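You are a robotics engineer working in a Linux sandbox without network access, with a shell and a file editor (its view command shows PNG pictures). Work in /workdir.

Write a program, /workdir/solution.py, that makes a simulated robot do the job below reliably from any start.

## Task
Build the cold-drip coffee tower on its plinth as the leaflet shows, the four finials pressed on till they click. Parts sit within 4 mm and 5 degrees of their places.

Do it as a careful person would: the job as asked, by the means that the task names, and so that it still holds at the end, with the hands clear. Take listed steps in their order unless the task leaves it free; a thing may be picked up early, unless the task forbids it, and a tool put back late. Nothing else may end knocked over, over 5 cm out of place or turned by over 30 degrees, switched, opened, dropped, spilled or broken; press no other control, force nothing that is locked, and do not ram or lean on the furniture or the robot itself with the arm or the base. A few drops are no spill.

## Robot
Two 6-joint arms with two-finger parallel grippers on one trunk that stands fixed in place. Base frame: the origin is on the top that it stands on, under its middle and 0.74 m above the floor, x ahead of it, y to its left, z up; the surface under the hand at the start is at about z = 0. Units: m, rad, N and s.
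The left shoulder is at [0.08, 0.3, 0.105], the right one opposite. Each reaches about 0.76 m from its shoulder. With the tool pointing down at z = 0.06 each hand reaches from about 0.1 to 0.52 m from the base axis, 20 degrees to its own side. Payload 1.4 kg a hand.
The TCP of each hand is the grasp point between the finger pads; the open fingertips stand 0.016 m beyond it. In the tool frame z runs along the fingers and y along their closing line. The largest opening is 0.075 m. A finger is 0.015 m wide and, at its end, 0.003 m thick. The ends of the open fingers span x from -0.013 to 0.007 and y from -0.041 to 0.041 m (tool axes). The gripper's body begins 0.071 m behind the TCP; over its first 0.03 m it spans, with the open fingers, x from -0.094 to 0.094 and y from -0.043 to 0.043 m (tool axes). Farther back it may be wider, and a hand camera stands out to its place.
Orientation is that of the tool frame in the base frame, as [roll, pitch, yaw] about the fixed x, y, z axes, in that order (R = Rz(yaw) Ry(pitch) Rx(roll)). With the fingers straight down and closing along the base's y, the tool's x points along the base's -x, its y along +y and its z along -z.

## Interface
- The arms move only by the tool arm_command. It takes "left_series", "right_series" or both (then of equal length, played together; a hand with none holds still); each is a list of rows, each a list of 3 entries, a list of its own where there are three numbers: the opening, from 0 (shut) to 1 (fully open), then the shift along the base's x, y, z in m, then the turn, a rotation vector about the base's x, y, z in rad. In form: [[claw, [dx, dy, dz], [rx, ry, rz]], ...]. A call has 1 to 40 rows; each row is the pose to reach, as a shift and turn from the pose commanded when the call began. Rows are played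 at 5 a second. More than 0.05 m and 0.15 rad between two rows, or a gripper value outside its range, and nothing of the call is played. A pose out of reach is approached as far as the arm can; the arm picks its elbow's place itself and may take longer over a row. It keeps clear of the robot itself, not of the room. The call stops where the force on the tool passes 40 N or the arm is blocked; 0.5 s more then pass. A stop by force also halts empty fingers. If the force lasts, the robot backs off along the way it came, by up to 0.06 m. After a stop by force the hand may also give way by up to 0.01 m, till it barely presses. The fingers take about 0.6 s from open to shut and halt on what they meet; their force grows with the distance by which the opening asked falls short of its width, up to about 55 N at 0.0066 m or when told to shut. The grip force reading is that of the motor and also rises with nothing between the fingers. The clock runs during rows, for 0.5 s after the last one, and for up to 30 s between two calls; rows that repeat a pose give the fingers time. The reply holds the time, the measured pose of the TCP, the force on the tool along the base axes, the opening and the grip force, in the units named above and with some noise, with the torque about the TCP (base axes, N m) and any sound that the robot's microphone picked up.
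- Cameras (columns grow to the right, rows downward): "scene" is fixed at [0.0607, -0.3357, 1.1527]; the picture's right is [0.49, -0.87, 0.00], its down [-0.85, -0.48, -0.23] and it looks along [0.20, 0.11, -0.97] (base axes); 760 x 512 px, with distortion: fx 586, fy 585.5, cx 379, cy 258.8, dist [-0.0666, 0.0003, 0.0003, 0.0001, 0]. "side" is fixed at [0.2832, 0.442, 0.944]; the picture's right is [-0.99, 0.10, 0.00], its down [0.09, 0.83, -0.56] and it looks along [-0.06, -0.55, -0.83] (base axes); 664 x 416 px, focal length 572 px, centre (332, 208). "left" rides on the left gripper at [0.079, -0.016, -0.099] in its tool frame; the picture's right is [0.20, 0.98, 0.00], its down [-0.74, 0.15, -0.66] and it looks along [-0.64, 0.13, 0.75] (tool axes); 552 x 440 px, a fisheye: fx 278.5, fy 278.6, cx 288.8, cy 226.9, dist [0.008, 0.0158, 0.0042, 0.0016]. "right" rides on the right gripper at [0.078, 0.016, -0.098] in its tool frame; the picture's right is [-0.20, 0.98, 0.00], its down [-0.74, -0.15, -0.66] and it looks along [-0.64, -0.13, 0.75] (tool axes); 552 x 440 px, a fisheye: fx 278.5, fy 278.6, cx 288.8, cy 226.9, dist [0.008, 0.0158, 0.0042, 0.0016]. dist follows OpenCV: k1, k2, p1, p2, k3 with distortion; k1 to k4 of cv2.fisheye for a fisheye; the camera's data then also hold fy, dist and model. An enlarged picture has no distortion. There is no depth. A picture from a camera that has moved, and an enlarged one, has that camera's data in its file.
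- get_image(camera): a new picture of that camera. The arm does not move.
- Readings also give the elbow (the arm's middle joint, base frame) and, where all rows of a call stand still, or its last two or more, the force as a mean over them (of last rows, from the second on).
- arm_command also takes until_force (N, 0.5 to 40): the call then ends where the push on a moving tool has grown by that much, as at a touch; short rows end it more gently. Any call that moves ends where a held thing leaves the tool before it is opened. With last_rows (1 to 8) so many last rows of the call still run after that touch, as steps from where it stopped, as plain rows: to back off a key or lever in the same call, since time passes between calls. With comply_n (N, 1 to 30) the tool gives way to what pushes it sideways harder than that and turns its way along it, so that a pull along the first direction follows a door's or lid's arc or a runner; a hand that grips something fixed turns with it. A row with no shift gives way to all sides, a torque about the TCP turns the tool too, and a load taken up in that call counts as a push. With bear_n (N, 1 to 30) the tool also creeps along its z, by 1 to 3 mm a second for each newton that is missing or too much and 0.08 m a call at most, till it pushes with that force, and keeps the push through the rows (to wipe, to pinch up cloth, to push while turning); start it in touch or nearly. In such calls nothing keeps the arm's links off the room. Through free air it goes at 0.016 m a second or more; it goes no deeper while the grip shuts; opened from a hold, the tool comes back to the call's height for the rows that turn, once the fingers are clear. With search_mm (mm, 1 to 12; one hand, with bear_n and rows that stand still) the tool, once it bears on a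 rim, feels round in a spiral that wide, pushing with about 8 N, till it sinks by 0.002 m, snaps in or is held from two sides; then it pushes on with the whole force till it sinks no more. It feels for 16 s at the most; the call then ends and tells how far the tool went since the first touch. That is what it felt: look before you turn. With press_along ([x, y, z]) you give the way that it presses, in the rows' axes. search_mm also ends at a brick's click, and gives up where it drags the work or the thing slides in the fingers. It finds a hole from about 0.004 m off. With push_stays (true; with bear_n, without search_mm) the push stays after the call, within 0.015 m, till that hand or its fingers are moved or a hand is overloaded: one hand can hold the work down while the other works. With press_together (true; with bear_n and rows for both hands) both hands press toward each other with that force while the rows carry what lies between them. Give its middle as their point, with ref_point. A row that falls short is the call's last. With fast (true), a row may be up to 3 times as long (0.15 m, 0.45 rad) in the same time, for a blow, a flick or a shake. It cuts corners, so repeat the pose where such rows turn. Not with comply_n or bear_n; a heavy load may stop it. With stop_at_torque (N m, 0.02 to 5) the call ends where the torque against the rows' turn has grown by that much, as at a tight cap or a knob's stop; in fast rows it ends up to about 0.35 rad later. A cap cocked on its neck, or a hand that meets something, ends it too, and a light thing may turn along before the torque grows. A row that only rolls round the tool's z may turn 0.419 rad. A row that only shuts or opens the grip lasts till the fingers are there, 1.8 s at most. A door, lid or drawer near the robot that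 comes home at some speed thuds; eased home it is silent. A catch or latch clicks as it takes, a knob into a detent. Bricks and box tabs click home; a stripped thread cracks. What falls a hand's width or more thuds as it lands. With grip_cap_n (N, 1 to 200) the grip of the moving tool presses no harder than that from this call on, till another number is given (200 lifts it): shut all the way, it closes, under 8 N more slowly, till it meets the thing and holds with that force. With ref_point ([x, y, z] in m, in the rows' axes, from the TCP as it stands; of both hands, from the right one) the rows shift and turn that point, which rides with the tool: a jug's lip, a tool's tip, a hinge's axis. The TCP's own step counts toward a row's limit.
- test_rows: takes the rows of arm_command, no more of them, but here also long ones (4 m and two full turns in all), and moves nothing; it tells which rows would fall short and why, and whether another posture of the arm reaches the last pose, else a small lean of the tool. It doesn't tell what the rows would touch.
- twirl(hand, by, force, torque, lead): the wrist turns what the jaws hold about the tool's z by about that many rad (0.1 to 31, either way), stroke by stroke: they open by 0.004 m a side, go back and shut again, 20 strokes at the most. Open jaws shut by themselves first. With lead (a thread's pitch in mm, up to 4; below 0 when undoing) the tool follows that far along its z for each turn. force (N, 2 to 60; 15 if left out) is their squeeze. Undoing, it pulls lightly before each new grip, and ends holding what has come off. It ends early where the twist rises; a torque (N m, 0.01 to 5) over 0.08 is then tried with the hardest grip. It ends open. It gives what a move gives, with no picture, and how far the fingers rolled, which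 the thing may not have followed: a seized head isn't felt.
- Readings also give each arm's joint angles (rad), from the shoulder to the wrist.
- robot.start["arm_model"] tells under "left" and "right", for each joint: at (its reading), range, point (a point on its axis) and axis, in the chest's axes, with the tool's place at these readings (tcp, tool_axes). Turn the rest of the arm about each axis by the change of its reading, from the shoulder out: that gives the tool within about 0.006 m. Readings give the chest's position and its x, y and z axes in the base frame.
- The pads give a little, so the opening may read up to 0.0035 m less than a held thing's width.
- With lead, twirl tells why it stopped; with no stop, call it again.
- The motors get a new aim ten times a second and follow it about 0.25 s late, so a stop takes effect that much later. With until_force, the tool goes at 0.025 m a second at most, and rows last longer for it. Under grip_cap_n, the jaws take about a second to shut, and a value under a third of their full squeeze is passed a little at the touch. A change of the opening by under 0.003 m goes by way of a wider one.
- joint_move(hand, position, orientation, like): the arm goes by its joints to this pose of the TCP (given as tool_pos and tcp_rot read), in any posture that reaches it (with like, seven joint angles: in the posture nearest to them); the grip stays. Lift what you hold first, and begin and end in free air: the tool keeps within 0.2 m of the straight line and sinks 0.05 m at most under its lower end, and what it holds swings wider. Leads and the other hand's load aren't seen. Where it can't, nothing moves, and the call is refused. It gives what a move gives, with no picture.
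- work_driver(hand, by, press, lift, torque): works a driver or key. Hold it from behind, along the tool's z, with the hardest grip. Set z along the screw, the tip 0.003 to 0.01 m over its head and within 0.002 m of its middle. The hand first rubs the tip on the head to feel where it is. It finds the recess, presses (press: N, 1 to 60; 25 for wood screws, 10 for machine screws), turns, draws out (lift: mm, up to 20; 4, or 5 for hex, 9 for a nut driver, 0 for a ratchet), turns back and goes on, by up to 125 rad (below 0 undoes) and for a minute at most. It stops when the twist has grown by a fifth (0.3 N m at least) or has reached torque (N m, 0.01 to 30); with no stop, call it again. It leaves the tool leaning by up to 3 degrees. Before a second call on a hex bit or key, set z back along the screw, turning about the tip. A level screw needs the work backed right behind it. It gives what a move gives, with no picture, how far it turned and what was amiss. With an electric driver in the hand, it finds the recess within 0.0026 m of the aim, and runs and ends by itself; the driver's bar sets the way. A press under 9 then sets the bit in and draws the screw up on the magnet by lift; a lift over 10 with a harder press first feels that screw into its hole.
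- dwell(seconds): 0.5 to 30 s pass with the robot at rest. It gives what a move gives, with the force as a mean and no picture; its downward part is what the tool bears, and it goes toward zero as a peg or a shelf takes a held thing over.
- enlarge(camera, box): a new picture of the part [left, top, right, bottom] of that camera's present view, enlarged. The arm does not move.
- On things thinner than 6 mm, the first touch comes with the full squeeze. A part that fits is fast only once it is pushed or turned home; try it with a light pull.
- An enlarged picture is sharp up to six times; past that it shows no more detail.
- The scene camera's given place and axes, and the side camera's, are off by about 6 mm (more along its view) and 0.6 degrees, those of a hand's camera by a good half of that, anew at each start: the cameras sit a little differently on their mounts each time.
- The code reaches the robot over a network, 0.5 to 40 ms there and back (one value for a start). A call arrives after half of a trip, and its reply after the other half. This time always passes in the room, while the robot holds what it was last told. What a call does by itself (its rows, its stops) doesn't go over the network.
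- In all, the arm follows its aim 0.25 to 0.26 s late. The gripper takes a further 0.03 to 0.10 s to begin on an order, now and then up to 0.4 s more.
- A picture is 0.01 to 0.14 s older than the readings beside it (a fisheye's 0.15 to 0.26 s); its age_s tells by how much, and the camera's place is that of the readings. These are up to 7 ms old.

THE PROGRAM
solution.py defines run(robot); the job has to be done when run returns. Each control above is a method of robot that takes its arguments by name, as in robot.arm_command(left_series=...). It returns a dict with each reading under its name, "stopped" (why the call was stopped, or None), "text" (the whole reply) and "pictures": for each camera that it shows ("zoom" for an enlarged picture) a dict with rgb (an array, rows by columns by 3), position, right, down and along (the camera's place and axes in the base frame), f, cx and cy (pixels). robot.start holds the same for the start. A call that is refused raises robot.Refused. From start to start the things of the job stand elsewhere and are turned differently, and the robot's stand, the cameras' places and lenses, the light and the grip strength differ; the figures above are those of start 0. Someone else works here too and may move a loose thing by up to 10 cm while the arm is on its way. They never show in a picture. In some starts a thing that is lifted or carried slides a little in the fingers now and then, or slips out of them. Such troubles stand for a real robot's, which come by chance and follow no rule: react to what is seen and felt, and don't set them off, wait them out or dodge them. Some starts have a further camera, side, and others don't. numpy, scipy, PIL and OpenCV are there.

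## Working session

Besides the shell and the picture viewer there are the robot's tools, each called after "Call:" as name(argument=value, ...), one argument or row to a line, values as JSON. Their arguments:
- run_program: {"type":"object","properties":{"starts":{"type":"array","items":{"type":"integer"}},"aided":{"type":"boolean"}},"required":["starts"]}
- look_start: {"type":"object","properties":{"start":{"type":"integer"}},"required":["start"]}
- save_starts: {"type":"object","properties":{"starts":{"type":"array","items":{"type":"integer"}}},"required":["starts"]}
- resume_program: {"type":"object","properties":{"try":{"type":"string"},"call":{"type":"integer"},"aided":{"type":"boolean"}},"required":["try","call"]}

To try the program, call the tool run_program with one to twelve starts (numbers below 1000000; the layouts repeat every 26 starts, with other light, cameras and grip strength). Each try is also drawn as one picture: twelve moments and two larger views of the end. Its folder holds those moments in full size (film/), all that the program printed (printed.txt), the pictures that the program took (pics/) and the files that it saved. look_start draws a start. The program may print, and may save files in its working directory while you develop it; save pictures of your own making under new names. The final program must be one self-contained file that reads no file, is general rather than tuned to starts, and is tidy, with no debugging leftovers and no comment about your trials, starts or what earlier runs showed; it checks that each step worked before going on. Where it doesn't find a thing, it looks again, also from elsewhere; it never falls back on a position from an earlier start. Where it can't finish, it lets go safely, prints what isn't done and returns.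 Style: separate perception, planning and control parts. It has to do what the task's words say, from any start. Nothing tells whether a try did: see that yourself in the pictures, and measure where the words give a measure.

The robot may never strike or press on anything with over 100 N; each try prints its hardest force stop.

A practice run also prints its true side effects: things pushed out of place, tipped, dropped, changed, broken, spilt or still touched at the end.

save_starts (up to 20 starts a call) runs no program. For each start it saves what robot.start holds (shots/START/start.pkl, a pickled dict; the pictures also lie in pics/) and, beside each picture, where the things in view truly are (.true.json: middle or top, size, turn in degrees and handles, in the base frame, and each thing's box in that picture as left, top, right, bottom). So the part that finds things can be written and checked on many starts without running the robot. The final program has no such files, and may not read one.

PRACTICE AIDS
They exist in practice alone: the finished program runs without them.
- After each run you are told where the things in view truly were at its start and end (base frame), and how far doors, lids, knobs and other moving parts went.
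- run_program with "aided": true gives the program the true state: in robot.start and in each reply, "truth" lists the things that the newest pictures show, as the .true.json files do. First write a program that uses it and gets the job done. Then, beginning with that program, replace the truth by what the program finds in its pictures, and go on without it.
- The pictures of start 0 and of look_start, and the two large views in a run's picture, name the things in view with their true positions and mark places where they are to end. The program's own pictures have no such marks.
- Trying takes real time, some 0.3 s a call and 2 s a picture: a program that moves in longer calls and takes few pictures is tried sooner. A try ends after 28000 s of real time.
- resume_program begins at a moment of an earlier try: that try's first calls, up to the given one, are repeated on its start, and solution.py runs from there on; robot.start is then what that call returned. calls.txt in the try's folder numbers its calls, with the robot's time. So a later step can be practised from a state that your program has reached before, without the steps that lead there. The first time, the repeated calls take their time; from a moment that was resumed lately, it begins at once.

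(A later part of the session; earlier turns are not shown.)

Call:
run_program(
  starts=[70,71,72,73,74,75,76,77,80,84,94,95],
  aided=true,
)

```text
start 70: the program ran to its end; ended at 818 s after 757 calls; force stops 0; side effects: none; picture: runs/017_start70/film.png
truly, at the start (base frame, m): wooden leg middle [0.326, 0.412, 0.062], turned -109.0 degrees; brass post middle [0.378, 0.395, 0.058], turned -109.0 degrees; wooden leg middle [0.31, 0.363, 0.062], turned -109.0 degrees; brass post middle [0.361, 0.346, 0.058], turned -109.0 degrees; wooden leg middle [0.293, 0.314, 0.062], turned -109.0 degrees; brass post middle [0.345, 0.297, 0.058], turned -109.0 degrees; wooden leg middle [0.277, 0.264, 0.062], turned -109.0 degrees; brass post middle [0.328, 0.247, 0.058], turned -109.0 degrees; tower shelf middle [0.188, 0.23, 0.005], turned -90.0 degrees; tower shelf middle [0.021, 0.138, 0.005], turned 71.0 degrees; carafe middle [0.1, 0.005, 0.031], turned 48.0 degrees; narrow coffee cylinder middle [0.249, -0.111, 0.033], turned 14.0 degrees; wide water flask middle [0.452, -0.302, 0.036], turned -154.0 degrees; drip filter middle [0.229, -0.245, 0.03], turned -64.0 degrees; valve needle middle [0.286, 0.207, 0.057], turned -109.0 degrees; flask lid middle [0.221, -0.395, 0.012], turned -95.0 degrees
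truly, at the end (base frame, m): wooden leg middle [0.276, 0.337, 0.016], turned -82.0 degrees; brass post middle [0.378, 0.395, 0.058], turned -109.0 degrees; wooden leg middle [0.31, 0.363, 0.062], turned -108.0 degrees; brass post middle [0.361, 0.346, 0.058], turned -109.0 degrees; wooden leg middle [0.294, 0.314, 0.062], turned -108.0 degrees; brass post middle [0.345, 0.297, 0.058], turned -109.0 degrees; wooden leg middle [0.277, 0.264, 0.062], turned -109.0 degrees; brass post middle [0.328, 0.247, 0.058], turned -109.0 degrees; tower shelf middle [0.188, 0.23, 0.005], turned -90.0 degrees; tower shelf middle [0.021, 0.138, 0.005], turned 71.0 degrees; carafe middle [0.1, 0.005, 0.031], turned 48.0 degrees; narrow coffee cylinder middle [0.218, 0.052, 0.053], turned 38.0 degrees; wide water flask middle [0.452, -0.302, 0.036], turned -154.0 degrees; drip filter middle [0.229, -0.245, 0.03], turned -64.0 degrees; valve needle middle [0.286, 0.207, 0.057], turned -109.0 degrees; flask lid middle [0.221, -0.395, 0.012], turned -95.0 degrees
757 ['en leg no wooden le', 'EXC']

start 71: the simulator could not run this start; take another

start 72: the program ran to its end; ended at 744 s after 756 calls; force stops 0; side effects: none; picture: runs/017_start72/film.png
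truly, at the start (base frame, m): wooden leg middle [0.37, -0.008, 0.062], turned -95.0 degrees; brass post middle [0.424, -0.013, 0.058], turned -95.0 degrees; wooden leg middle [0.365, -0.06, 0.062], turned -95.0 degrees; brass post middle [0.419, -0.065, 0.058], turned -95.0 degrees; wooden leg middle [0.361, -0.112, 0.062], turned -95.0 degrees; brass post middle [0.414, -0.116, 0.058], turned -95.0 degrees; wooden leg middle [0.356, -0.163, 0.062], turned -95.0 degrees; brass post middle [0.41, -0.168, 0.058], turned -95.0 degrees; tower shelf middle [0.402, -0.321, 0.005], turned 159.0 degrees; tower shelf middle [0.232, -0.135, 0.005], turned 134.0 degrees; carafe middle [0.024, -0.492, 0.031], turned -149.0 degrees; narrow coffee cylinder middle [0.414, -0.855, 0.033], turned -140.0 degrees; wide water flask middle [0.137, -0.759, 0.036], turned -147.0 degrees; drip filter middle [0.381, -0.51, 0.03], turned -89.0 degrees; valve needle middle [0.378, -0.218, 0.057], turned -95.0 degrees; flask lid middle [0.311, -0.667, 0.012], turned -3.0 degrees
truly, at the end (base frame, m): wooden leg middle [0.37, -0.008, 0.062], turned -95.0 degrees; brass post middle [0.423, -0.013, 0.058], turned -95.0 degrees; wooden leg middle [0.324, -0.189, 0.053], turned -118.0 degrees; brass post middle [0.419, -0.065, 0.058], turned -95.0 degrees; wooden leg middle [0.36, -0.111, 0.062], turned -95.0 degrees; brass post middle [0.414, -0.116, 0.058], turned -95.0 degrees; wooden leg middle [0.355, -0.163, 0.062], turned -95.0 degrees; brass post middle [0.356, -0.384, 0.017], turned -170.0 degrees; tower shelf middle [0.402, -0.321, 0.005], turned 159.0 degrees; tower shelf middle [0.232, -0.135, 0.005], turned 134.0 degrees; carafe middle [0.024, -0.492, 0.031], turned -149.0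 degrees; narrow coffee cylinder middle [0.414, -0.855, 0.033], turned -140.0 degrees; wide water flask middle [0.137, -0.759, 0.036], turned -147.0 degrees; drip filter middle [0.381, -0.51, 0.03], turned -89.0 degrees; valve needle middle [0.35, -0.368, 0.01], turned 126.0 degrees; flask lid middle [0.311, -0.667, 0.012], turned -3.0 degrees
756 ['en leg there is no ', 'finial ok', 'needle there is no ', 's post there is no ', 'EXC']

start 73: the program ran to its end; ended at 684 s after 619 calls; force stops 0; side effects: none; picture: runs/017_start73/film.png
truly, at the start (base frame, m): wooden leg middle [0.371, 0.181, 0.062], turned -93.0 degrees; brass post middle [0.425, 0.178, 0.058], turned -93.0 degrees; wooden leg middle [0.368, 0.129, 0.062], turned -93.0 degrees; brass post middle [0.422, 0.126, 0.058], turned -93.0 degrees; wooden leg middle [0.365, 0.077, 0.062], turned -93.0 degrees; brass post middle [0.419, 0.074, 0.058], turned -93.0 degrees; wooden leg middle [0.362, 0.026, 0.062], turned -93.0 degrees; brass post middle [0.416, 0.023, 0.058], turned -93.0 degrees; tower shelf middle [0.198, -0.007, 0.005], turned -149.0 degrees; tower shelf middle [0.152, 0.143, 0.005], turned 129.0 degrees; carafe middle [0.434, -0.157, 0.031], turned 142.0 degrees; narrow coffee cylinder middle [0.403, -0.406, 0.033], turned -89.0 degrees; wide water flask middle [0.322, -0.569, 0.036], turned -74.0 degrees; drip filter middle [0.307, -0.693, 0.03], turned -73.0 degrees; valve needle middle [0.386, -0.028, 0.057], turned -93.0 degrees; flask lid middle [0.17, -0.604, 0.012], turned -44.0 degrees
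truly, at the end (base frame, m): wooden leg middle [0.371, 0.181, 0.062], turned -93.0 degrees; brass post middle [0.425, 0.178, 0.058], turned -93.0 degrees; wooden leg middle [0.368, 0.129, 0.062], turned -93.0 degrees; brass post middle [0.422, 0.126, 0.058], turned -93.0 degrees; wooden leg middle [0.365, 0.077, 0.062], turned -93.0 degrees; brass post middle [0.35, -0.002, 0.058], turned -93.0 degrees; wooden leg middle [0.338, -0.148, 0.053], turned -111.0 degrees; brass post middle [0.4, -0.084, 0.049], turned -117.0 degrees; tower shelf middle [0.198, -0.007, 0.005], turned -149.0 degrees; tower shelf middle [0.152, 0.143, 0.005], turned 129.0 degrees; carafe middle [0.434, -0.157, 0.031], turned 142.0 degrees; narrow coffee cylinder middle [0.465, -0.381, 0.024], turned -69.0 degrees; wide water flask middle [0.238, 0.178, 0.036], turned 47.0 degrees; drip filter middle [0.307, -0.693, 0.03], turned -73.0 degrees; valve needle middle [0.386, -0.028, 0.057], turned -93.0 degrees; flask lid middle [0.426, -0.498, 0.012], turned -8.0 degrees
619 ['s post there is no ', 'en leg there is no ', 'finial ok', ' flask ok', 's post no brass pos', 'lid ok']

start 74: the program ran to its end; ended at 848 s after 755 calls; force stops 0; side effects: none; picture: runs/017_start74/film.png
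truly, at the start (base frame, m): wooden leg middle [0.287, 0.179, 0.062], turned -84.0 degrees; brass post middle [0.34, 0.185, 0.058], turned -84.0 degrees; wooden leg middle [0.292, 0.127, 0.062], turned -84.0 degrees; brass post middle [0.346, 0.133, 0.058], turned -84.0 degrees; wooden leg middle [0.298, 0.075, 0.062], turned -84.0 degrees; brass post middle [0.352, 0.081, 0.058], turned -84.0 degrees; wooden leg middle [0.304, 0.024, 0.062], turned -84.0 degrees; brass post middle [0.357, 0.03, 0.058], turned -84.0 degrees; tower shelf middle [0.159, 0.013, 0.005], turned -44.0 degrees; tower shelf middle [0.49, 0.177, 0.005], turned 93.0 degrees; carafe middle [0.385, -0.538, 0.031], turned -107.0 degrees; narrow coffee cylinder middle [0.359, -0.306, 0.033], turned 76.0 degrees; wide water flask middle [0.266, -0.367, 0.036], turned 66.0 degrees; drip filter middle [0.386, -0.219, 0.03], turned -137.0 degrees; valve needle middle [0.336, -0.025, 0.057], turned -84.0 degrees; flask lid middle [0.262, -0.612, 0.012], turned -95.0 degrees
truly, at the end (base frame, m): wooden leg middle [0.287, 0.179, 0.062], turned -84.0 degrees; brass post middle [0.34, 0.185, 0.058], turned -84.0 degrees; wooden leg middle [0.292, 0.127, 0.062], turned -84.0 degrees; brass post middle [0.346, 0.133, 0.058], turned -84.0 degrees; wooden leg middle [0.298, 0.075, 0.062], turned -84.0 degrees; brass post middle [0.352, 0.081, 0.058], turned -84.0 degrees; wooden leg middle [0.303, 0.024, 0.062], turned -84.0 degrees; brass post middle [0.357, 0.03, 0.058], turned -84.0 degrees; tower shelf middle [0.159, 0.013, 0.005], turned -44.0 degrees; tower shelf middle [0.49, 0.177, 0.005], turned 93.0 degrees; carafe middle [0.385, -0.538, 0.031], turned -107.0 degrees; narrow coffee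 cylinder middle [0.36, -0.306, 0.033], turned 77.0 degrees; wide water flask middle [0.099, -0.481, 0.029], turned -180.0 degrees; drip filter middle [0.386, -0.219, 0.03], turned -137.0 degrees; valve needle middle [0.275, 0.061, 0.012], turned 10.0 degrees; flask lid middle [0.262, -0.612, 0.012], turned -95.0 degrees
755 ['finial ok', ' flask ok', 'needle ok', 'needle ok', 'needle ok', 'needle ok', 'needle ok', 'needle ok', 'needle tries', 's post tries', 'lid no lid was f', 'EXC']

start 75: the program ran to its end; ended at 887 s after 739 calls; force stops 0; side effects: none; picture: runs/017_start75/film.png
truly, at the start (base frame, m): wooden leg middle [0.424, 0.079, 0.062], turned -103.0 degrees; brass post middle [0.477, 0.066, 0.058], turned -103.0 degrees; wooden leg middle [0.412, 0.028, 0.062], turned -103.0 degrees; brass post middle [0.465, 0.016, 0.058], turned -103.0 degrees; wooden leg middle [0.401, -0.023, 0.062], turned -103.0 degrees; brass post middle [0.453, -0.035, 0.058], turned -103.0 degrees; wooden leg middle [0.389, -0.073, 0.062], turned -103.0 degrees; brass post middle [0.442, -0.086, 0.058], turned -103.0 degrees; tower shelf middle [0.27, -0.102, 0.005], turned -88.0 degrees; tower shelf middle [0.119, 0.113, 0.005], turned 118.0 degrees; carafe middle [0.345, -0.51, 0.031], turned -25.0 degrees; narrow coffee cylinder middle [0.433, -0.395, 0.033], turned -140.0 degrees; wide water flask middle [0.365, -0.727, 0.036], turned 123.0 degrees; drip filter middle [0.368, -0.298, 0.03], turned 180.0 degrees; valve needle middle [0.404, -0.13, 0.057], turned -103.0 degrees; flask lid middle [0.233, -0.697, 0.012], turned 137.0 degrees
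truly, at the end (base frame, m): wooden leg middle [0.424, 0.078, 0.062], turned -103.0 degrees; brass post middle [0.477, 0.066, 0.058], turned -103.0 degrees; wooden leg middle [0.412, 0.028, 0.062], turned -103.0 degrees; brass post middle [0.465, 0.016, 0.058], turned -103.0 degrees; wooden leg middle [0.111, -0.498, 0.053], turned -46.0 degrees; brass post middle [0.453, -0.035, 0.058], turned -103.0 degrees; wooden leg middle [0.389, -0.074, 0.062], turned -103.0 degrees; brass post middle [0.385, -0.335, 0.007], turned -111.0 degrees; tower shelf middle [0.274, -0.301, 0.036], turned -90.0 degrees; tower shelf middle [0.119, 0.113, 0.005], turned 118.0 degrees; carafe middle [0.345, -0.512, 0.031], turned -26.0 degrees; narrow coffee cylinder middle [0.155, -0.544, 0.033], turned 137.0 degrees; wide water flask middle [0.365, -0.727, 0.036], turned 123.0 degrees; drip filter middle [0.369, -0.299, 0.03], turned 179.0 degrees; valve needle middle [0.345, -0.282, 0.007], turned 149.0 degrees; flask lid middle [0.233, -0.697, 0.012], turned 137.0 degrees
739 ['s post there is no ', 'finial ok', 'linder ok', 'shelf no shelf was', 'en leg ok', 'needle no valve nee']

start 76: the program ran to its end; ended at 843 s after 755 calls; force stops 0; side effects: none; picture: runs/017_start76/film.png
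truly, at the start (base frame, m): wooden leg middle [0.415, -0.071, 0.062], turned -109.0 degrees; brass post middle [0.466, -0.088, 0.058], turned -109.0 degrees; wooden leg middle [0.398, -0.12, 0.062], turned -109.0 degrees; brass post middle [0.449, -0.137, 0.058], turned -109.0 degrees; wooden leg middle [0.382, -0.169, 0.062], turned -109.0 degrees; brass post middle [0.433, -0.187, 0.058], turned -109.0 degrees; wooden leg middle [0.365, -0.219, 0.062], turned -109.0 degrees; brass post middle [0.416, -0.236, 0.058], turned -109.0 degrees; tower shelf middle [0.197, -0.22, 0.005], turned 26.0 degrees; tower shelf middle [0.133, -0.006, 0.005], turned -132.0 degrees; carafe middle [0.401, -0.4, 0.031], turned 118.0 degrees; narrow coffee cylinder middle [0.106, -0.417, 0.033], turned -81.0 degrees; wide water flask middle [0.32, -0.697, 0.036], turned -52.0 degrees; drip filter middle [0.425, -0.631, 0.03], turned 130.0 degrees; valve needle middle [0.374, -0.277, 0.057], turned -109.0 degrees; flask lid middle [0.196, -0.607, 0.012], turned -19.0 degrees
truly, at the end (base frame, m): wooden leg middle [0.414, -0.071, 0.062], turned -109.0 degrees; brass post middle [0.466, -0.088, 0.058], turned -109.0 degrees; wooden leg middle [0.398, -0.12, 0.062], turned -109.0 degrees; brass post middle [0.449, -0.138, 0.058], turned -109.0 degrees; wooden leg middle [0.381, -0.169, 0.062], turned -109.0 degrees; brass post middle [0.432, -0.187, 0.058], turned -109.0 degrees; wooden leg middle [0.364, -0.219, 0.062], turned -109.0 degrees; brass post middle [0.415, -0.236, 0.058], turned -109.0 degrees; tower shelf middle [0.197, -0.22, 0.005], turned 26.0 degrees; tower shelf middle [0.133, -0.006, 0.005], turned -132.0 degrees; carafe middle [0.341, -0.413, 0.04],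 turned 112.0 degrees; narrow coffee cylinder middle [0.106, -0.417, 0.033], turned -81.0 degrees; wide water flask middle [0.32, -0.697, 0.036], turned -52.0 degrees; drip filter middle [0.425, -0.631, 0.03], turned 130.0 degrees; valve needle middle [0.287, -0.098, 0.007], turned 133.0 degrees; flask lid middle [0.196, -0.607, 0.012], turned -19.0 degrees
755 ['needle ok', 'carafe tries', 'EXC']

start 77: the program ran to its end; ended at 890 s after 755 calls; force stops 0; side effects: none; picture: runs/017_start77/film.png
truly, at the start (base frame, m): wooden leg middle [0.32, 0.486, 0.062], turned -87.0 degrees; brass post middle [0.374, 0.489, 0.058], turned -87.0 degrees; wooden leg middle [0.322, 0.434, 0.062], turned -87.0 degrees; brass post middle [0.376, 0.437, 0.058], turned -87.0 degrees; wooden leg middle [0.325, 0.382, 0.062], turned -87.0 degrees; brass post middle [0.379, 0.385, 0.058], turned -87.0 degrees; wooden leg middle [0.327, 0.33, 0.062], turned -87.0 degrees; brass post middle [0.381, 0.333, 0.058], turned -87.0 degrees; tower shelf middle [0.105, 0.112, 0.005], turned -139.0 degrees; tower shelf middle [0.457, 0.35, 0.005], turned 79.0 degrees; carafe middle [0.39, 0.158, 0.031], turned 19.0 degrees; narrow coffee cylinder middle [0.389, -0.222, 0.033], turned 159.0 degrees; wide water flask middle [0.43, -0.062, 0.036], turned -162.0 degrees; drip filter middle [0.28, -0.305, 0.03], turned 95.0 degrees; valve needle middle [0.357, 0.279, 0.057], turned -87.0 degrees; flask lid middle [0.111, -0.008, 0.012], turned -1.0 degrees
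truly, at the end (base frame, m): wooden leg middle [0.32, 0.486, 0.062], turned -88.0 degrees; brass post middle [0.374, 0.488, 0.058], turned -88.0 degrees; wooden leg middle [0.322, 0.434, 0.062], turned -88.0 degrees; brass post middle [0.376, 0.437, 0.058], turned -88.0 degrees; wooden leg middle [0.324, 0.382, 0.062], turned -88.0 degrees; brass post middle [0.415, 0.271, 0.007], turned -173.0 degrees; wooden leg middle [0.326, 0.33, 0.062], turned -88.0 degrees; brass post middle [0.234, 0.314, 0.049], turned 31.0 degrees; tower shelf middle [0.105, 0.112, 0.005], turned -139.0 degrees; tower shelf middle [0.458, 0.35, 0.005], turned 80.0 degrees; carafe middle [0.264, 0.09, 0.051], turned -14.0 degrees; narrow coffee cylinder middle [0.389, -0.222, 0.033], turned 159.0 degrees; wide water flask middle [0.43, -0.062, 0.036], turned -162.0 degrees; drip filter middle [0.096, 0.584, 0.03], turned -88.0 degrees; valve needle middle [0.154, 0.503, 0.007], turned -87.0 degrees; flask lid middle [0.111, -0.008, 0.012], turned -1.0 degrees
755 ['s post ok', 'finial ok', 's post there is no ', 'filter ok', 'needle ok', 'EXC']

start 80: the program ran to its end; ended at 821 s after 755 calls; force stops 0; side effects: none; picture: runs/017_start80/film.png
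truly, at the start (base frame, m): wooden leg middle [0.343, 0.058, 0.062], turned -72.0 degrees; brass post middle [0.395, 0.074, 0.058], turned -72.0 degrees; wooden leg middle [0.359, 0.008, 0.062], turned -72.0 degrees; brass post middle [0.411, 0.025, 0.058], turned -72.0 degrees; wooden leg middle [0.375, -0.041, 0.062], turned -72.0 degrees; brass post middle [0.426, -0.025, 0.058], turned -72.0 degrees; wooden leg middle [0.391, -0.091, 0.062], turned -72.0 degrees; brass post middle [0.442, -0.074, 0.058], turned -72.0 degrees; tower shelf middle [0.049, -0.164, 0.005], turned 0.0 degrees; tower shelf middle [0.134, 0.001, 0.005], turned -25.0 degrees; carafe middle [0.271, -0.618, 0.031], turned -177.0 degrees; narrow coffee cylinder middle [0.166, -0.607, 0.033], turned -97.0 degrees; wide water flask middle [0.144, -0.454, 0.036], turned 4.0 degrees; drip filter middle [0.443, -0.282, 0.03], turned 18.0 degrees; valve needle middle [0.432, -0.132, 0.057], turned -72.0 degrees; flask lid middle [0.218, -0.731, 0.012], turned -141.0 degrees
truly, at the end (base frame, m): wooden leg middle [0.343, 0.058, 0.062], turned -72.0 degrees; brass post middle [0.395, 0.074, 0.058], turned -72.0 degrees; wooden leg middle [0.359, 0.008, 0.062], turned -72.0 degrees; brass post middle [0.411, 0.025, 0.058], turned -72.0 degrees; wooden leg middle [0.375, -0.041, 0.062], turned -72.0 degrees; brass post middle [0.426, -0.025, 0.058], turned -72.0 degrees; wooden leg middle [0.391, -0.091, 0.062], turned -72.0 degrees; brass post middle [0.412, -0.093, 0.058], turned -72.0 degrees; tower shelf middle [0.049, -0.164, 0.005], turned 0.0 degrees; tower shelf middle [0.134, 0.001, 0.005], turned -25.0 degrees; carafe middle [0.271, -0.618, 0.031], turned -177.0 degrees; narrow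 coffee cylinder middle [0.166, -0.607, 0.033], turned -97.0 degrees; wide water flask middle [0.144, -0.454, 0.036], turned 4.0 degrees; drip filter middle [0.289, -0.312, 0.056], turned 18.0 degrees; valve needle middle [0.432, -0.132, 0.057], turned -72.0 degrees; flask lid middle [0.218, -0.731, 0.012], turned -141.0 degrees
755 ['s post there is no ', 'filter no drip filt', 'finial tries', 'EXC']

start 84: the program ran to its end; ended at 875 s after 755 calls; force stops 0; side effects: none; picture: runs/017_start84/film.png
truly, at the start (base frame, m): wooden leg middle [0.346, 0.278, 0.062], turned -78.0 degrees; brass post middle [0.398, 0.289, 0.058], turned -78.0 degrees; wooden leg middle [0.357, 0.227, 0.062], turned -78.0 degrees; brass post middle [0.409, 0.238, 0.058], turned -78.0 degrees; wooden leg middle [0.368, 0.176, 0.062], turned -78.0 degrees; brass post middle [0.421, 0.188, 0.058], turned -78.0 degrees; wooden leg middle [0.379, 0.125, 0.062], turned -78.0 degrees; brass post middle [0.432, 0.137, 0.058], turned -78.0 degrees; tower shelf middle [0.246, 0.094, 0.005], turned -98.0 degrees; tower shelf middle [0.146, 0.047, 0.005], turned -100.0 degrees; carafe middle [0.327, -0.422, 0.031], turned 2.0 degrees; narrow coffee cylinder middle [0.386, -0.6, 0.033], turned -141.0 degrees; wide water flask middle [0.494, -0.428, 0.036], turned -14.0 degrees; drip filter middle [0.391, -0.174, 0.03], turned 60.0 degrees; valve needle middle [0.416, 0.08, 0.057], turned -78.0 degrees; flask lid middle [0.157, -0.525, 0.012], turned -121.0 degrees
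truly, at the end (base frame, m): wooden leg middle [0.327, 0.205, 0.053], turned -91.0 degrees; brass post middle [0.501, 0.366, 0.007], turned 180.0 degrees; wooden leg middle [0.356, 0.227, 0.062], turned -78.0 degrees; brass post middle [0.409, 0.238, 0.058], turned -78.0 degrees; wooden leg middle [0.367, 0.176, 0.062], turned -78.0 degrees; brass post middle [0.42, 0.187, 0.058], turned -78.0 degrees; wooden leg middle [0.378, 0.125, 0.062], turned -78.0 degrees; brass post middle [0.431, 0.137, 0.058], turned -78.0 degrees; tower shelf middle [0.367, -0.323, 0.005], turned 179.0 degrees; tower shelf middle [0.255, -0.101, 0.036], turned -91.0 degrees; carafe middle [0.234, -0.454, 0.031], turned -18.0 degrees; narrow coffee cylinder middle [0.386, -0.6, 0.033], turned -141.0 degrees; wide water flask middle [0.494, -0.428, 0.036], turned -14.0 degrees; drip filter middle [0.391, -0.174, 0.03], turned 60.0 degrees; valve needle middle [0.19, -0.083, 0.007], turned 180.0 degrees; flask lid middle [0.168, -0.568, 0.016], turned 77.0 degrees
755 ['s post ok', 'carafe ok', 'needle there is no ', 'lid no lid was f', 'shelf ok', 'EXC']

start 94: the program ran to its end; ended at 787 s after 755 calls; force stops 0; side effects: none; picture: runs/017_start94/film.png
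truly, at the start (base frame, m): wooden leg middle [0.32, 0.232, 0.062], turned -68.0 degrees; brass post middle [0.37, 0.252, 0.058], turned -68.0 degrees; wooden leg middle [0.339, 0.183, 0.062], turned -68.0 degrees; brass post middle [0.389, 0.203, 0.058], turned -68.0 degrees; wooden leg middle [0.359, 0.135, 0.062], turned -68.0 degrees; brass post middle [0.409, 0.155, 0.058], turned -68.0 degrees; wooden leg middle [0.378, 0.087, 0.062], turned -68.0 degrees; brass post middle [0.428, 0.107, 0.058], turned -68.0 degrees; tower shelf middle [0.456, -0.091, 0.005], turned 94.0 degrees; tower shelf middle [0.149, 0.132, 0.005], turned -119.0 degrees; carafe middle [0.377, -0.262, 0.031], turned -175.0 degrees; narrow coffee cylinder middle [0.369, -0.154, 0.033], turned 145.0 degrees; wide water flask middle [0.261, -0.511, 0.036], turned -143.0 degrees; drip filter middle [0.4, -0.357, 0.03], turned -8.0 degrees; valve needle middle [0.422, 0.048, 0.057], turned -68.0 degrees; flask lid middle [0.164, -0.338, 0.012], turned 110.0 degrees
truly, at the end (base frame, m): wooden leg middle [0.32, 0.232, 0.062], turned -68.0 degrees; brass post middle [0.37, 0.252, 0.058], turned -68.0 degrees; wooden leg middle [0.339, 0.183, 0.062], turned -68.0 degrees; brass post middle [0.389, 0.203, 0.058], turned -68.0 degrees; wooden leg middle [0.359, 0.135, 0.062], turned -68.0 degrees; brass post middle [0.403, 0.14, 0.058], turned -68.0 degrees; wooden leg middle [0.457, -0.053, 0.018], turned -98.0 degrees; brass post middle [0.335, -0.072, 0.019], turned -63.0 degrees; tower shelf middle [0.456, -0.091, 0.005], turned 94.0 degrees; tower shelf middle [0.149, 0.132, 0.005], turned -119.0 degrees; carafe middle [0.384, -0.241, 0.031], turned -180.0 degrees; narrow coffee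 cylinder middle [0.369, -0.154, 0.033], turned 145.0 degrees; wide water flask middle [0.286, -0.482, 0.029], turned 90.0 degrees; drip filter middle [0.4, -0.357, 0.03], turned -8.0 degrees; valve needle middle [0.422, 0.048, 0.057], turned -68.0 degrees; flask lid middle [0.164, -0.338, 0.012], turned 110.0 degrees
755 [' flask ok', 'en leg there is no ', 's post no brass pos', 's post there is no ', 'EXC']

start 95: the program ran to its end; ended at 774 s after 655 calls; force stops 0; side effects: none; picture: runs/017_start95/film.png
truly, at the start (base frame, m): wooden leg middle [0.382, -0.015, 0.062], turned -91.0 degrees; brass post middle [0.436, -0.016, 0.058], turned -91.0 degrees; wooden leg middle [0.38, -0.067, 0.062], turned -91.0 degrees; brass post middle [0.434, -0.068, 0.058], turned -91.0 degrees; wooden leg middle [0.379, -0.119, 0.062], turned -91.0 degrees; brass post middle [0.433, -0.12, 0.058], turned -91.0 degrees; wooden leg middle [0.378, -0.171, 0.062], turned -91.0 degrees; brass post middle [0.432, -0.172, 0.058], turned -91.0 degrees; tower shelf middle [0.074, -0.133, 0.005], turned 91.0 degrees; tower shelf middle [0.261, -0.018, 0.005], turned -53.0 degrees; carafe middle [0.449, -0.321, 0.031], turned 53.0 degrees; narrow coffee cylinder middle [0.056, -0.537, 0.033], turned -51.0 degrees; wide water flask middle [0.239, -0.471, 0.036], turned 129.0 degrees; drip filter middle [0.367, -0.325, 0.03], turned -83.0 degrees; valve needle middle [0.403, -0.223, 0.057], turned -91.0 degrees; flask lid middle [0.255, -0.751, 0.012], turned -72.0 degrees
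truly, at the end (base frame, m): wooden leg middle [0.31, -0.144, 0.009], turned -63.0 degrees; brass post middle [0.336, -0.223, 0.023], turned -82.0 degrees; wooden leg middle [0.38, -0.067, 0.062], turned -91.0 degrees; brass post middle [0.434, -0.068, 0.058], turned -91.0 degrees; wooden leg middle [0.379, -0.119, 0.062], turned -91.0 degrees; brass post middle [0.433, -0.12, 0.058], turned -91.0 degrees; wooden leg middle [0.378, -0.171, 0.062], turned -91.0 degrees; brass post middle [0.391, -0.185, 0.058], turned -92.0 degrees; tower shelf middle [0.074, -0.133, 0.005], turned 91.0 degrees; tower shelf middle [0.261, -0.018, 0.005], turned -53.0 degrees; carafe middle [0.207, -0.675, 0.031], turned -97.0 degrees; narrow coffee cylinder middle [0.056, -0.537, 0.033], turned -51.0 degrees; wide water flask middle [0.239, -0.471, 0.036], turned 129.0 degrees; drip filter middle [0.381, 0.093, 0.03], turned -16.0 degrees; valve needle middle [0.403, -0.223, 0.057], turned -91.0 degrees; flask lid middle [0.255, -0.751, 0.012], turned -72.0 degrees
655 ['s post there is no ', 'carafe ok', 'en leg there is no ', 'finial ok', 's post there is no ', 'filter ok']
```

```bash
cd /workdir && cat > k9.py <<'E'
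import glob,re,sys
for f in sorted(glob.glob(f'runs/{sys.argv[1]}_start*/notes.txt')):
    out=[];n=0
    for l in open(f):
        w=l.split()
        if not w: continue
        if 'survey' in l: n+=1;continue
        t=None
        if 'FELL' in l: t='\n  '+w[0]+' '+re.sub(r'[\[\](),]','',l.split('FELL')[1].strip().split(' ',1)[-1] if l.split('FELL')[1].split()[0] in('wooden','brass','valve','coffee','water','drip') else l.split('FELL')[1].strip()).replace('0.','.')[:48]
        elif 'lying?' in l and 'None' not in l:
            q=float(l.split(',')[-2])
            if q>.6: t='?%s%.2f'%(w[2][:2],q)
        elif 'STEP' in l and ('LYING' in l or 'np.' in l): t='L'*('LYING' in l)+'%s%s'%(re.search(r'(left|right)',l)[1][0],'>' if 'np.' in l else '')
        elif 'MISHAP' in l and 'injected' not in l: t='M:'+l.split('MISHAP')[1].strip()[-22:].replace(' ','_')
        elif 'STUCK' in l: t='STUCK%d'%n
        elif 'ERECT' in l: t='OK%d'%n
        if t:
            if 'FELL' in l: n=0
            if not out or out[-1]!=t: out.append(t)
    print(f[14:16],re.sub(r'(\?\S+ )(\?\S+ ){3,}',r'\1?.. ',' '.join(out)))
E
python3 k9.py 017 | cut -c1-210
```

```text
70 
  92 leg .276 .337 .016 104 -82.0 ?sc0.68 STUCK22 M:er_is_not_where_it_was 
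  362 cylinder .218 .052 .053 0 38.0
72 
  93 leg  ?sc0.62 ?ri0.85 STUCK9 
  195 finial  ?sc0.64 ?sc0.61 ?sc0.62 OK8 ?sc0.65 ?.. 
  529 needle .35 -.368 .01 98 126.0 ?sc0.75 STUCK1 
  573 post  ?ri0.84 STUCK22
73 
  94 post  ?si0.88 STUCK3 
  154 leg  ?si0.84 STUCK3 
  216 finial .395 -.254 .012 0 96.0 OK1 
  285 flask .367 -.415 .036 0 -43.0 ?sc0.76 OK1 
  361 post  ?ri0.62 STUCK22 
  579 lid .359 -.419 .012 0 1.0 OK1
74 
  90 finial  r> OK1 
  185 flask .308 -.366 .029 90 -176.0 ?sc0.71 Lr OK1 
  261 needle .404 -.15 .007 94 -92.0 ?sc0.76 Lr OK1 M:_the_valve_needle_down OK1 M:_the_valve_needle_down OK1 M:_the_valve_needle_down OK1 M:_the_valve_needle_down OK1 M:_the_valve_needle_down OK1 M:_the_valve_
  384 lid .262 -.612 .012 0 -95.0 STUCK22
75 
  96 post .385 -.334 .007 90 -111.0 ?sc0.89 STUCK1 
  141 finial  ?sc0.85 Lr> Lr OK1 
  240 cylinder .385 -.357 .033 0 -163.0 OK1 
  310 shelf .274 -.301 .036 0 -9.0 .119 .113 .005 0 11 STUCK22 
  464 leg .339 -.151 .009 90 162.0 ?sc0.84 Lr OK1 
  544 needle .345 -.282 .007 94 149.0 STUCK22
76 
  98 needle .333 -.425 .007 94 15.0 ?sc0.78 Lr OK1 
  170 carafe .341 -.413 .04 26 112.0 ?si0.62 ?si0.64 Lr> M:fe_is_not_where_it_was ?si0.68 Lr> M:fe_is_not_where_it_was ?si0.65 Lr> M:fe_is_not_where_it_was ?si0.65 Lr> M:fe_is_not_where_it_was ?si0.65 Lr> M:fe_
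77 
  87 post .29 .196 .007 90 -121.0 ?si0.89 Ll OK3 
  172 finial  ?sc0.90 Lr OK1 
  274 post .415 .271 .007 90 -173.0 ?le0.64 ?le0.74 STUCK11 
  402 filter .343 -.096 .03 0 142.0 OK1 
  474 needle .39 .115 .007 94 -102.0 ?sc0.75 Ll OK1 
  550 carafe .263 .09 .051 0 -14.0 M:ot_seen_in_the_fingers
80 
  93 post  ?ri0.78 STUCK20 
  277 filter .289 -.312 .056 0 18.0 STUCK22 
  581 finial  M:al_is_not_where_it_was
84 M:ot_seen_in_the_fingers 
  95 post .202 .264 .007 90 -92.0 ?sc0.79 Ll> Ll OK1 
  223 carafe .311 -.416 .031 0 2.0 OK1 
  293 needle .19 -.083 .007 94 18.0 ?sc0.72 ?.. STUCK8 
  389 lid .168 -.568 .016 143 77.0 STUCK20 M:lf_is_not_where_it_was 
  587 shelf .299 .063 .005 0 -86.0 .255 -.101 .036 0 - OK3 
  682 leg 
94 
  89 flask .292 -.286 .029 90 -146.0 ?si0.84 Lr OK3 
  190 leg  ?si0.83 Lr M:eg_is_not_where_it_was ?ri0.68 ?ri0.81 STUCK14 
  410 post .335 -.072 .019 75 -63.0 STUCK22 
  650 post .335 -.072 .019 75 -63.0 ?si0.94 STUCK3 
  722 finial  ?si0.63
95 
  95 post  ?ri0.84 STUCK20 
  284 carafe .348 -.263 .028 90 69.0 ?sc0.75 Lr> Lr OK1 
  386 leg .31 -.144 .009 90 -63.0 ?sc0.89 STUCK1 
  431 finial  OK1 
  502 post .336 -.223 .023 81 -82.0 ?ri0.74 STUCK10 
  614 filter .331 -.318 .03 0 -66.0 OK1
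```

```bash
cd /workdir && wc -l src/*.py
```

```text
    12 src/00_head.py
   101 src/10_geom.py
   175 src/20_solids.py
   107 src/25_parts.py
   165 src/30_view.py
   112 src/35_build.py
   154 src/40_belief.py
    82 src/42_spot.py
   168 src/44_world.py
   158 src/46_find.py
   243 src/50_plan.py
    73 src/55_steps.py
   181 src/60_arm.py
   297 src/70_hand.py
   227 src/80_job.py
  2255 total
```

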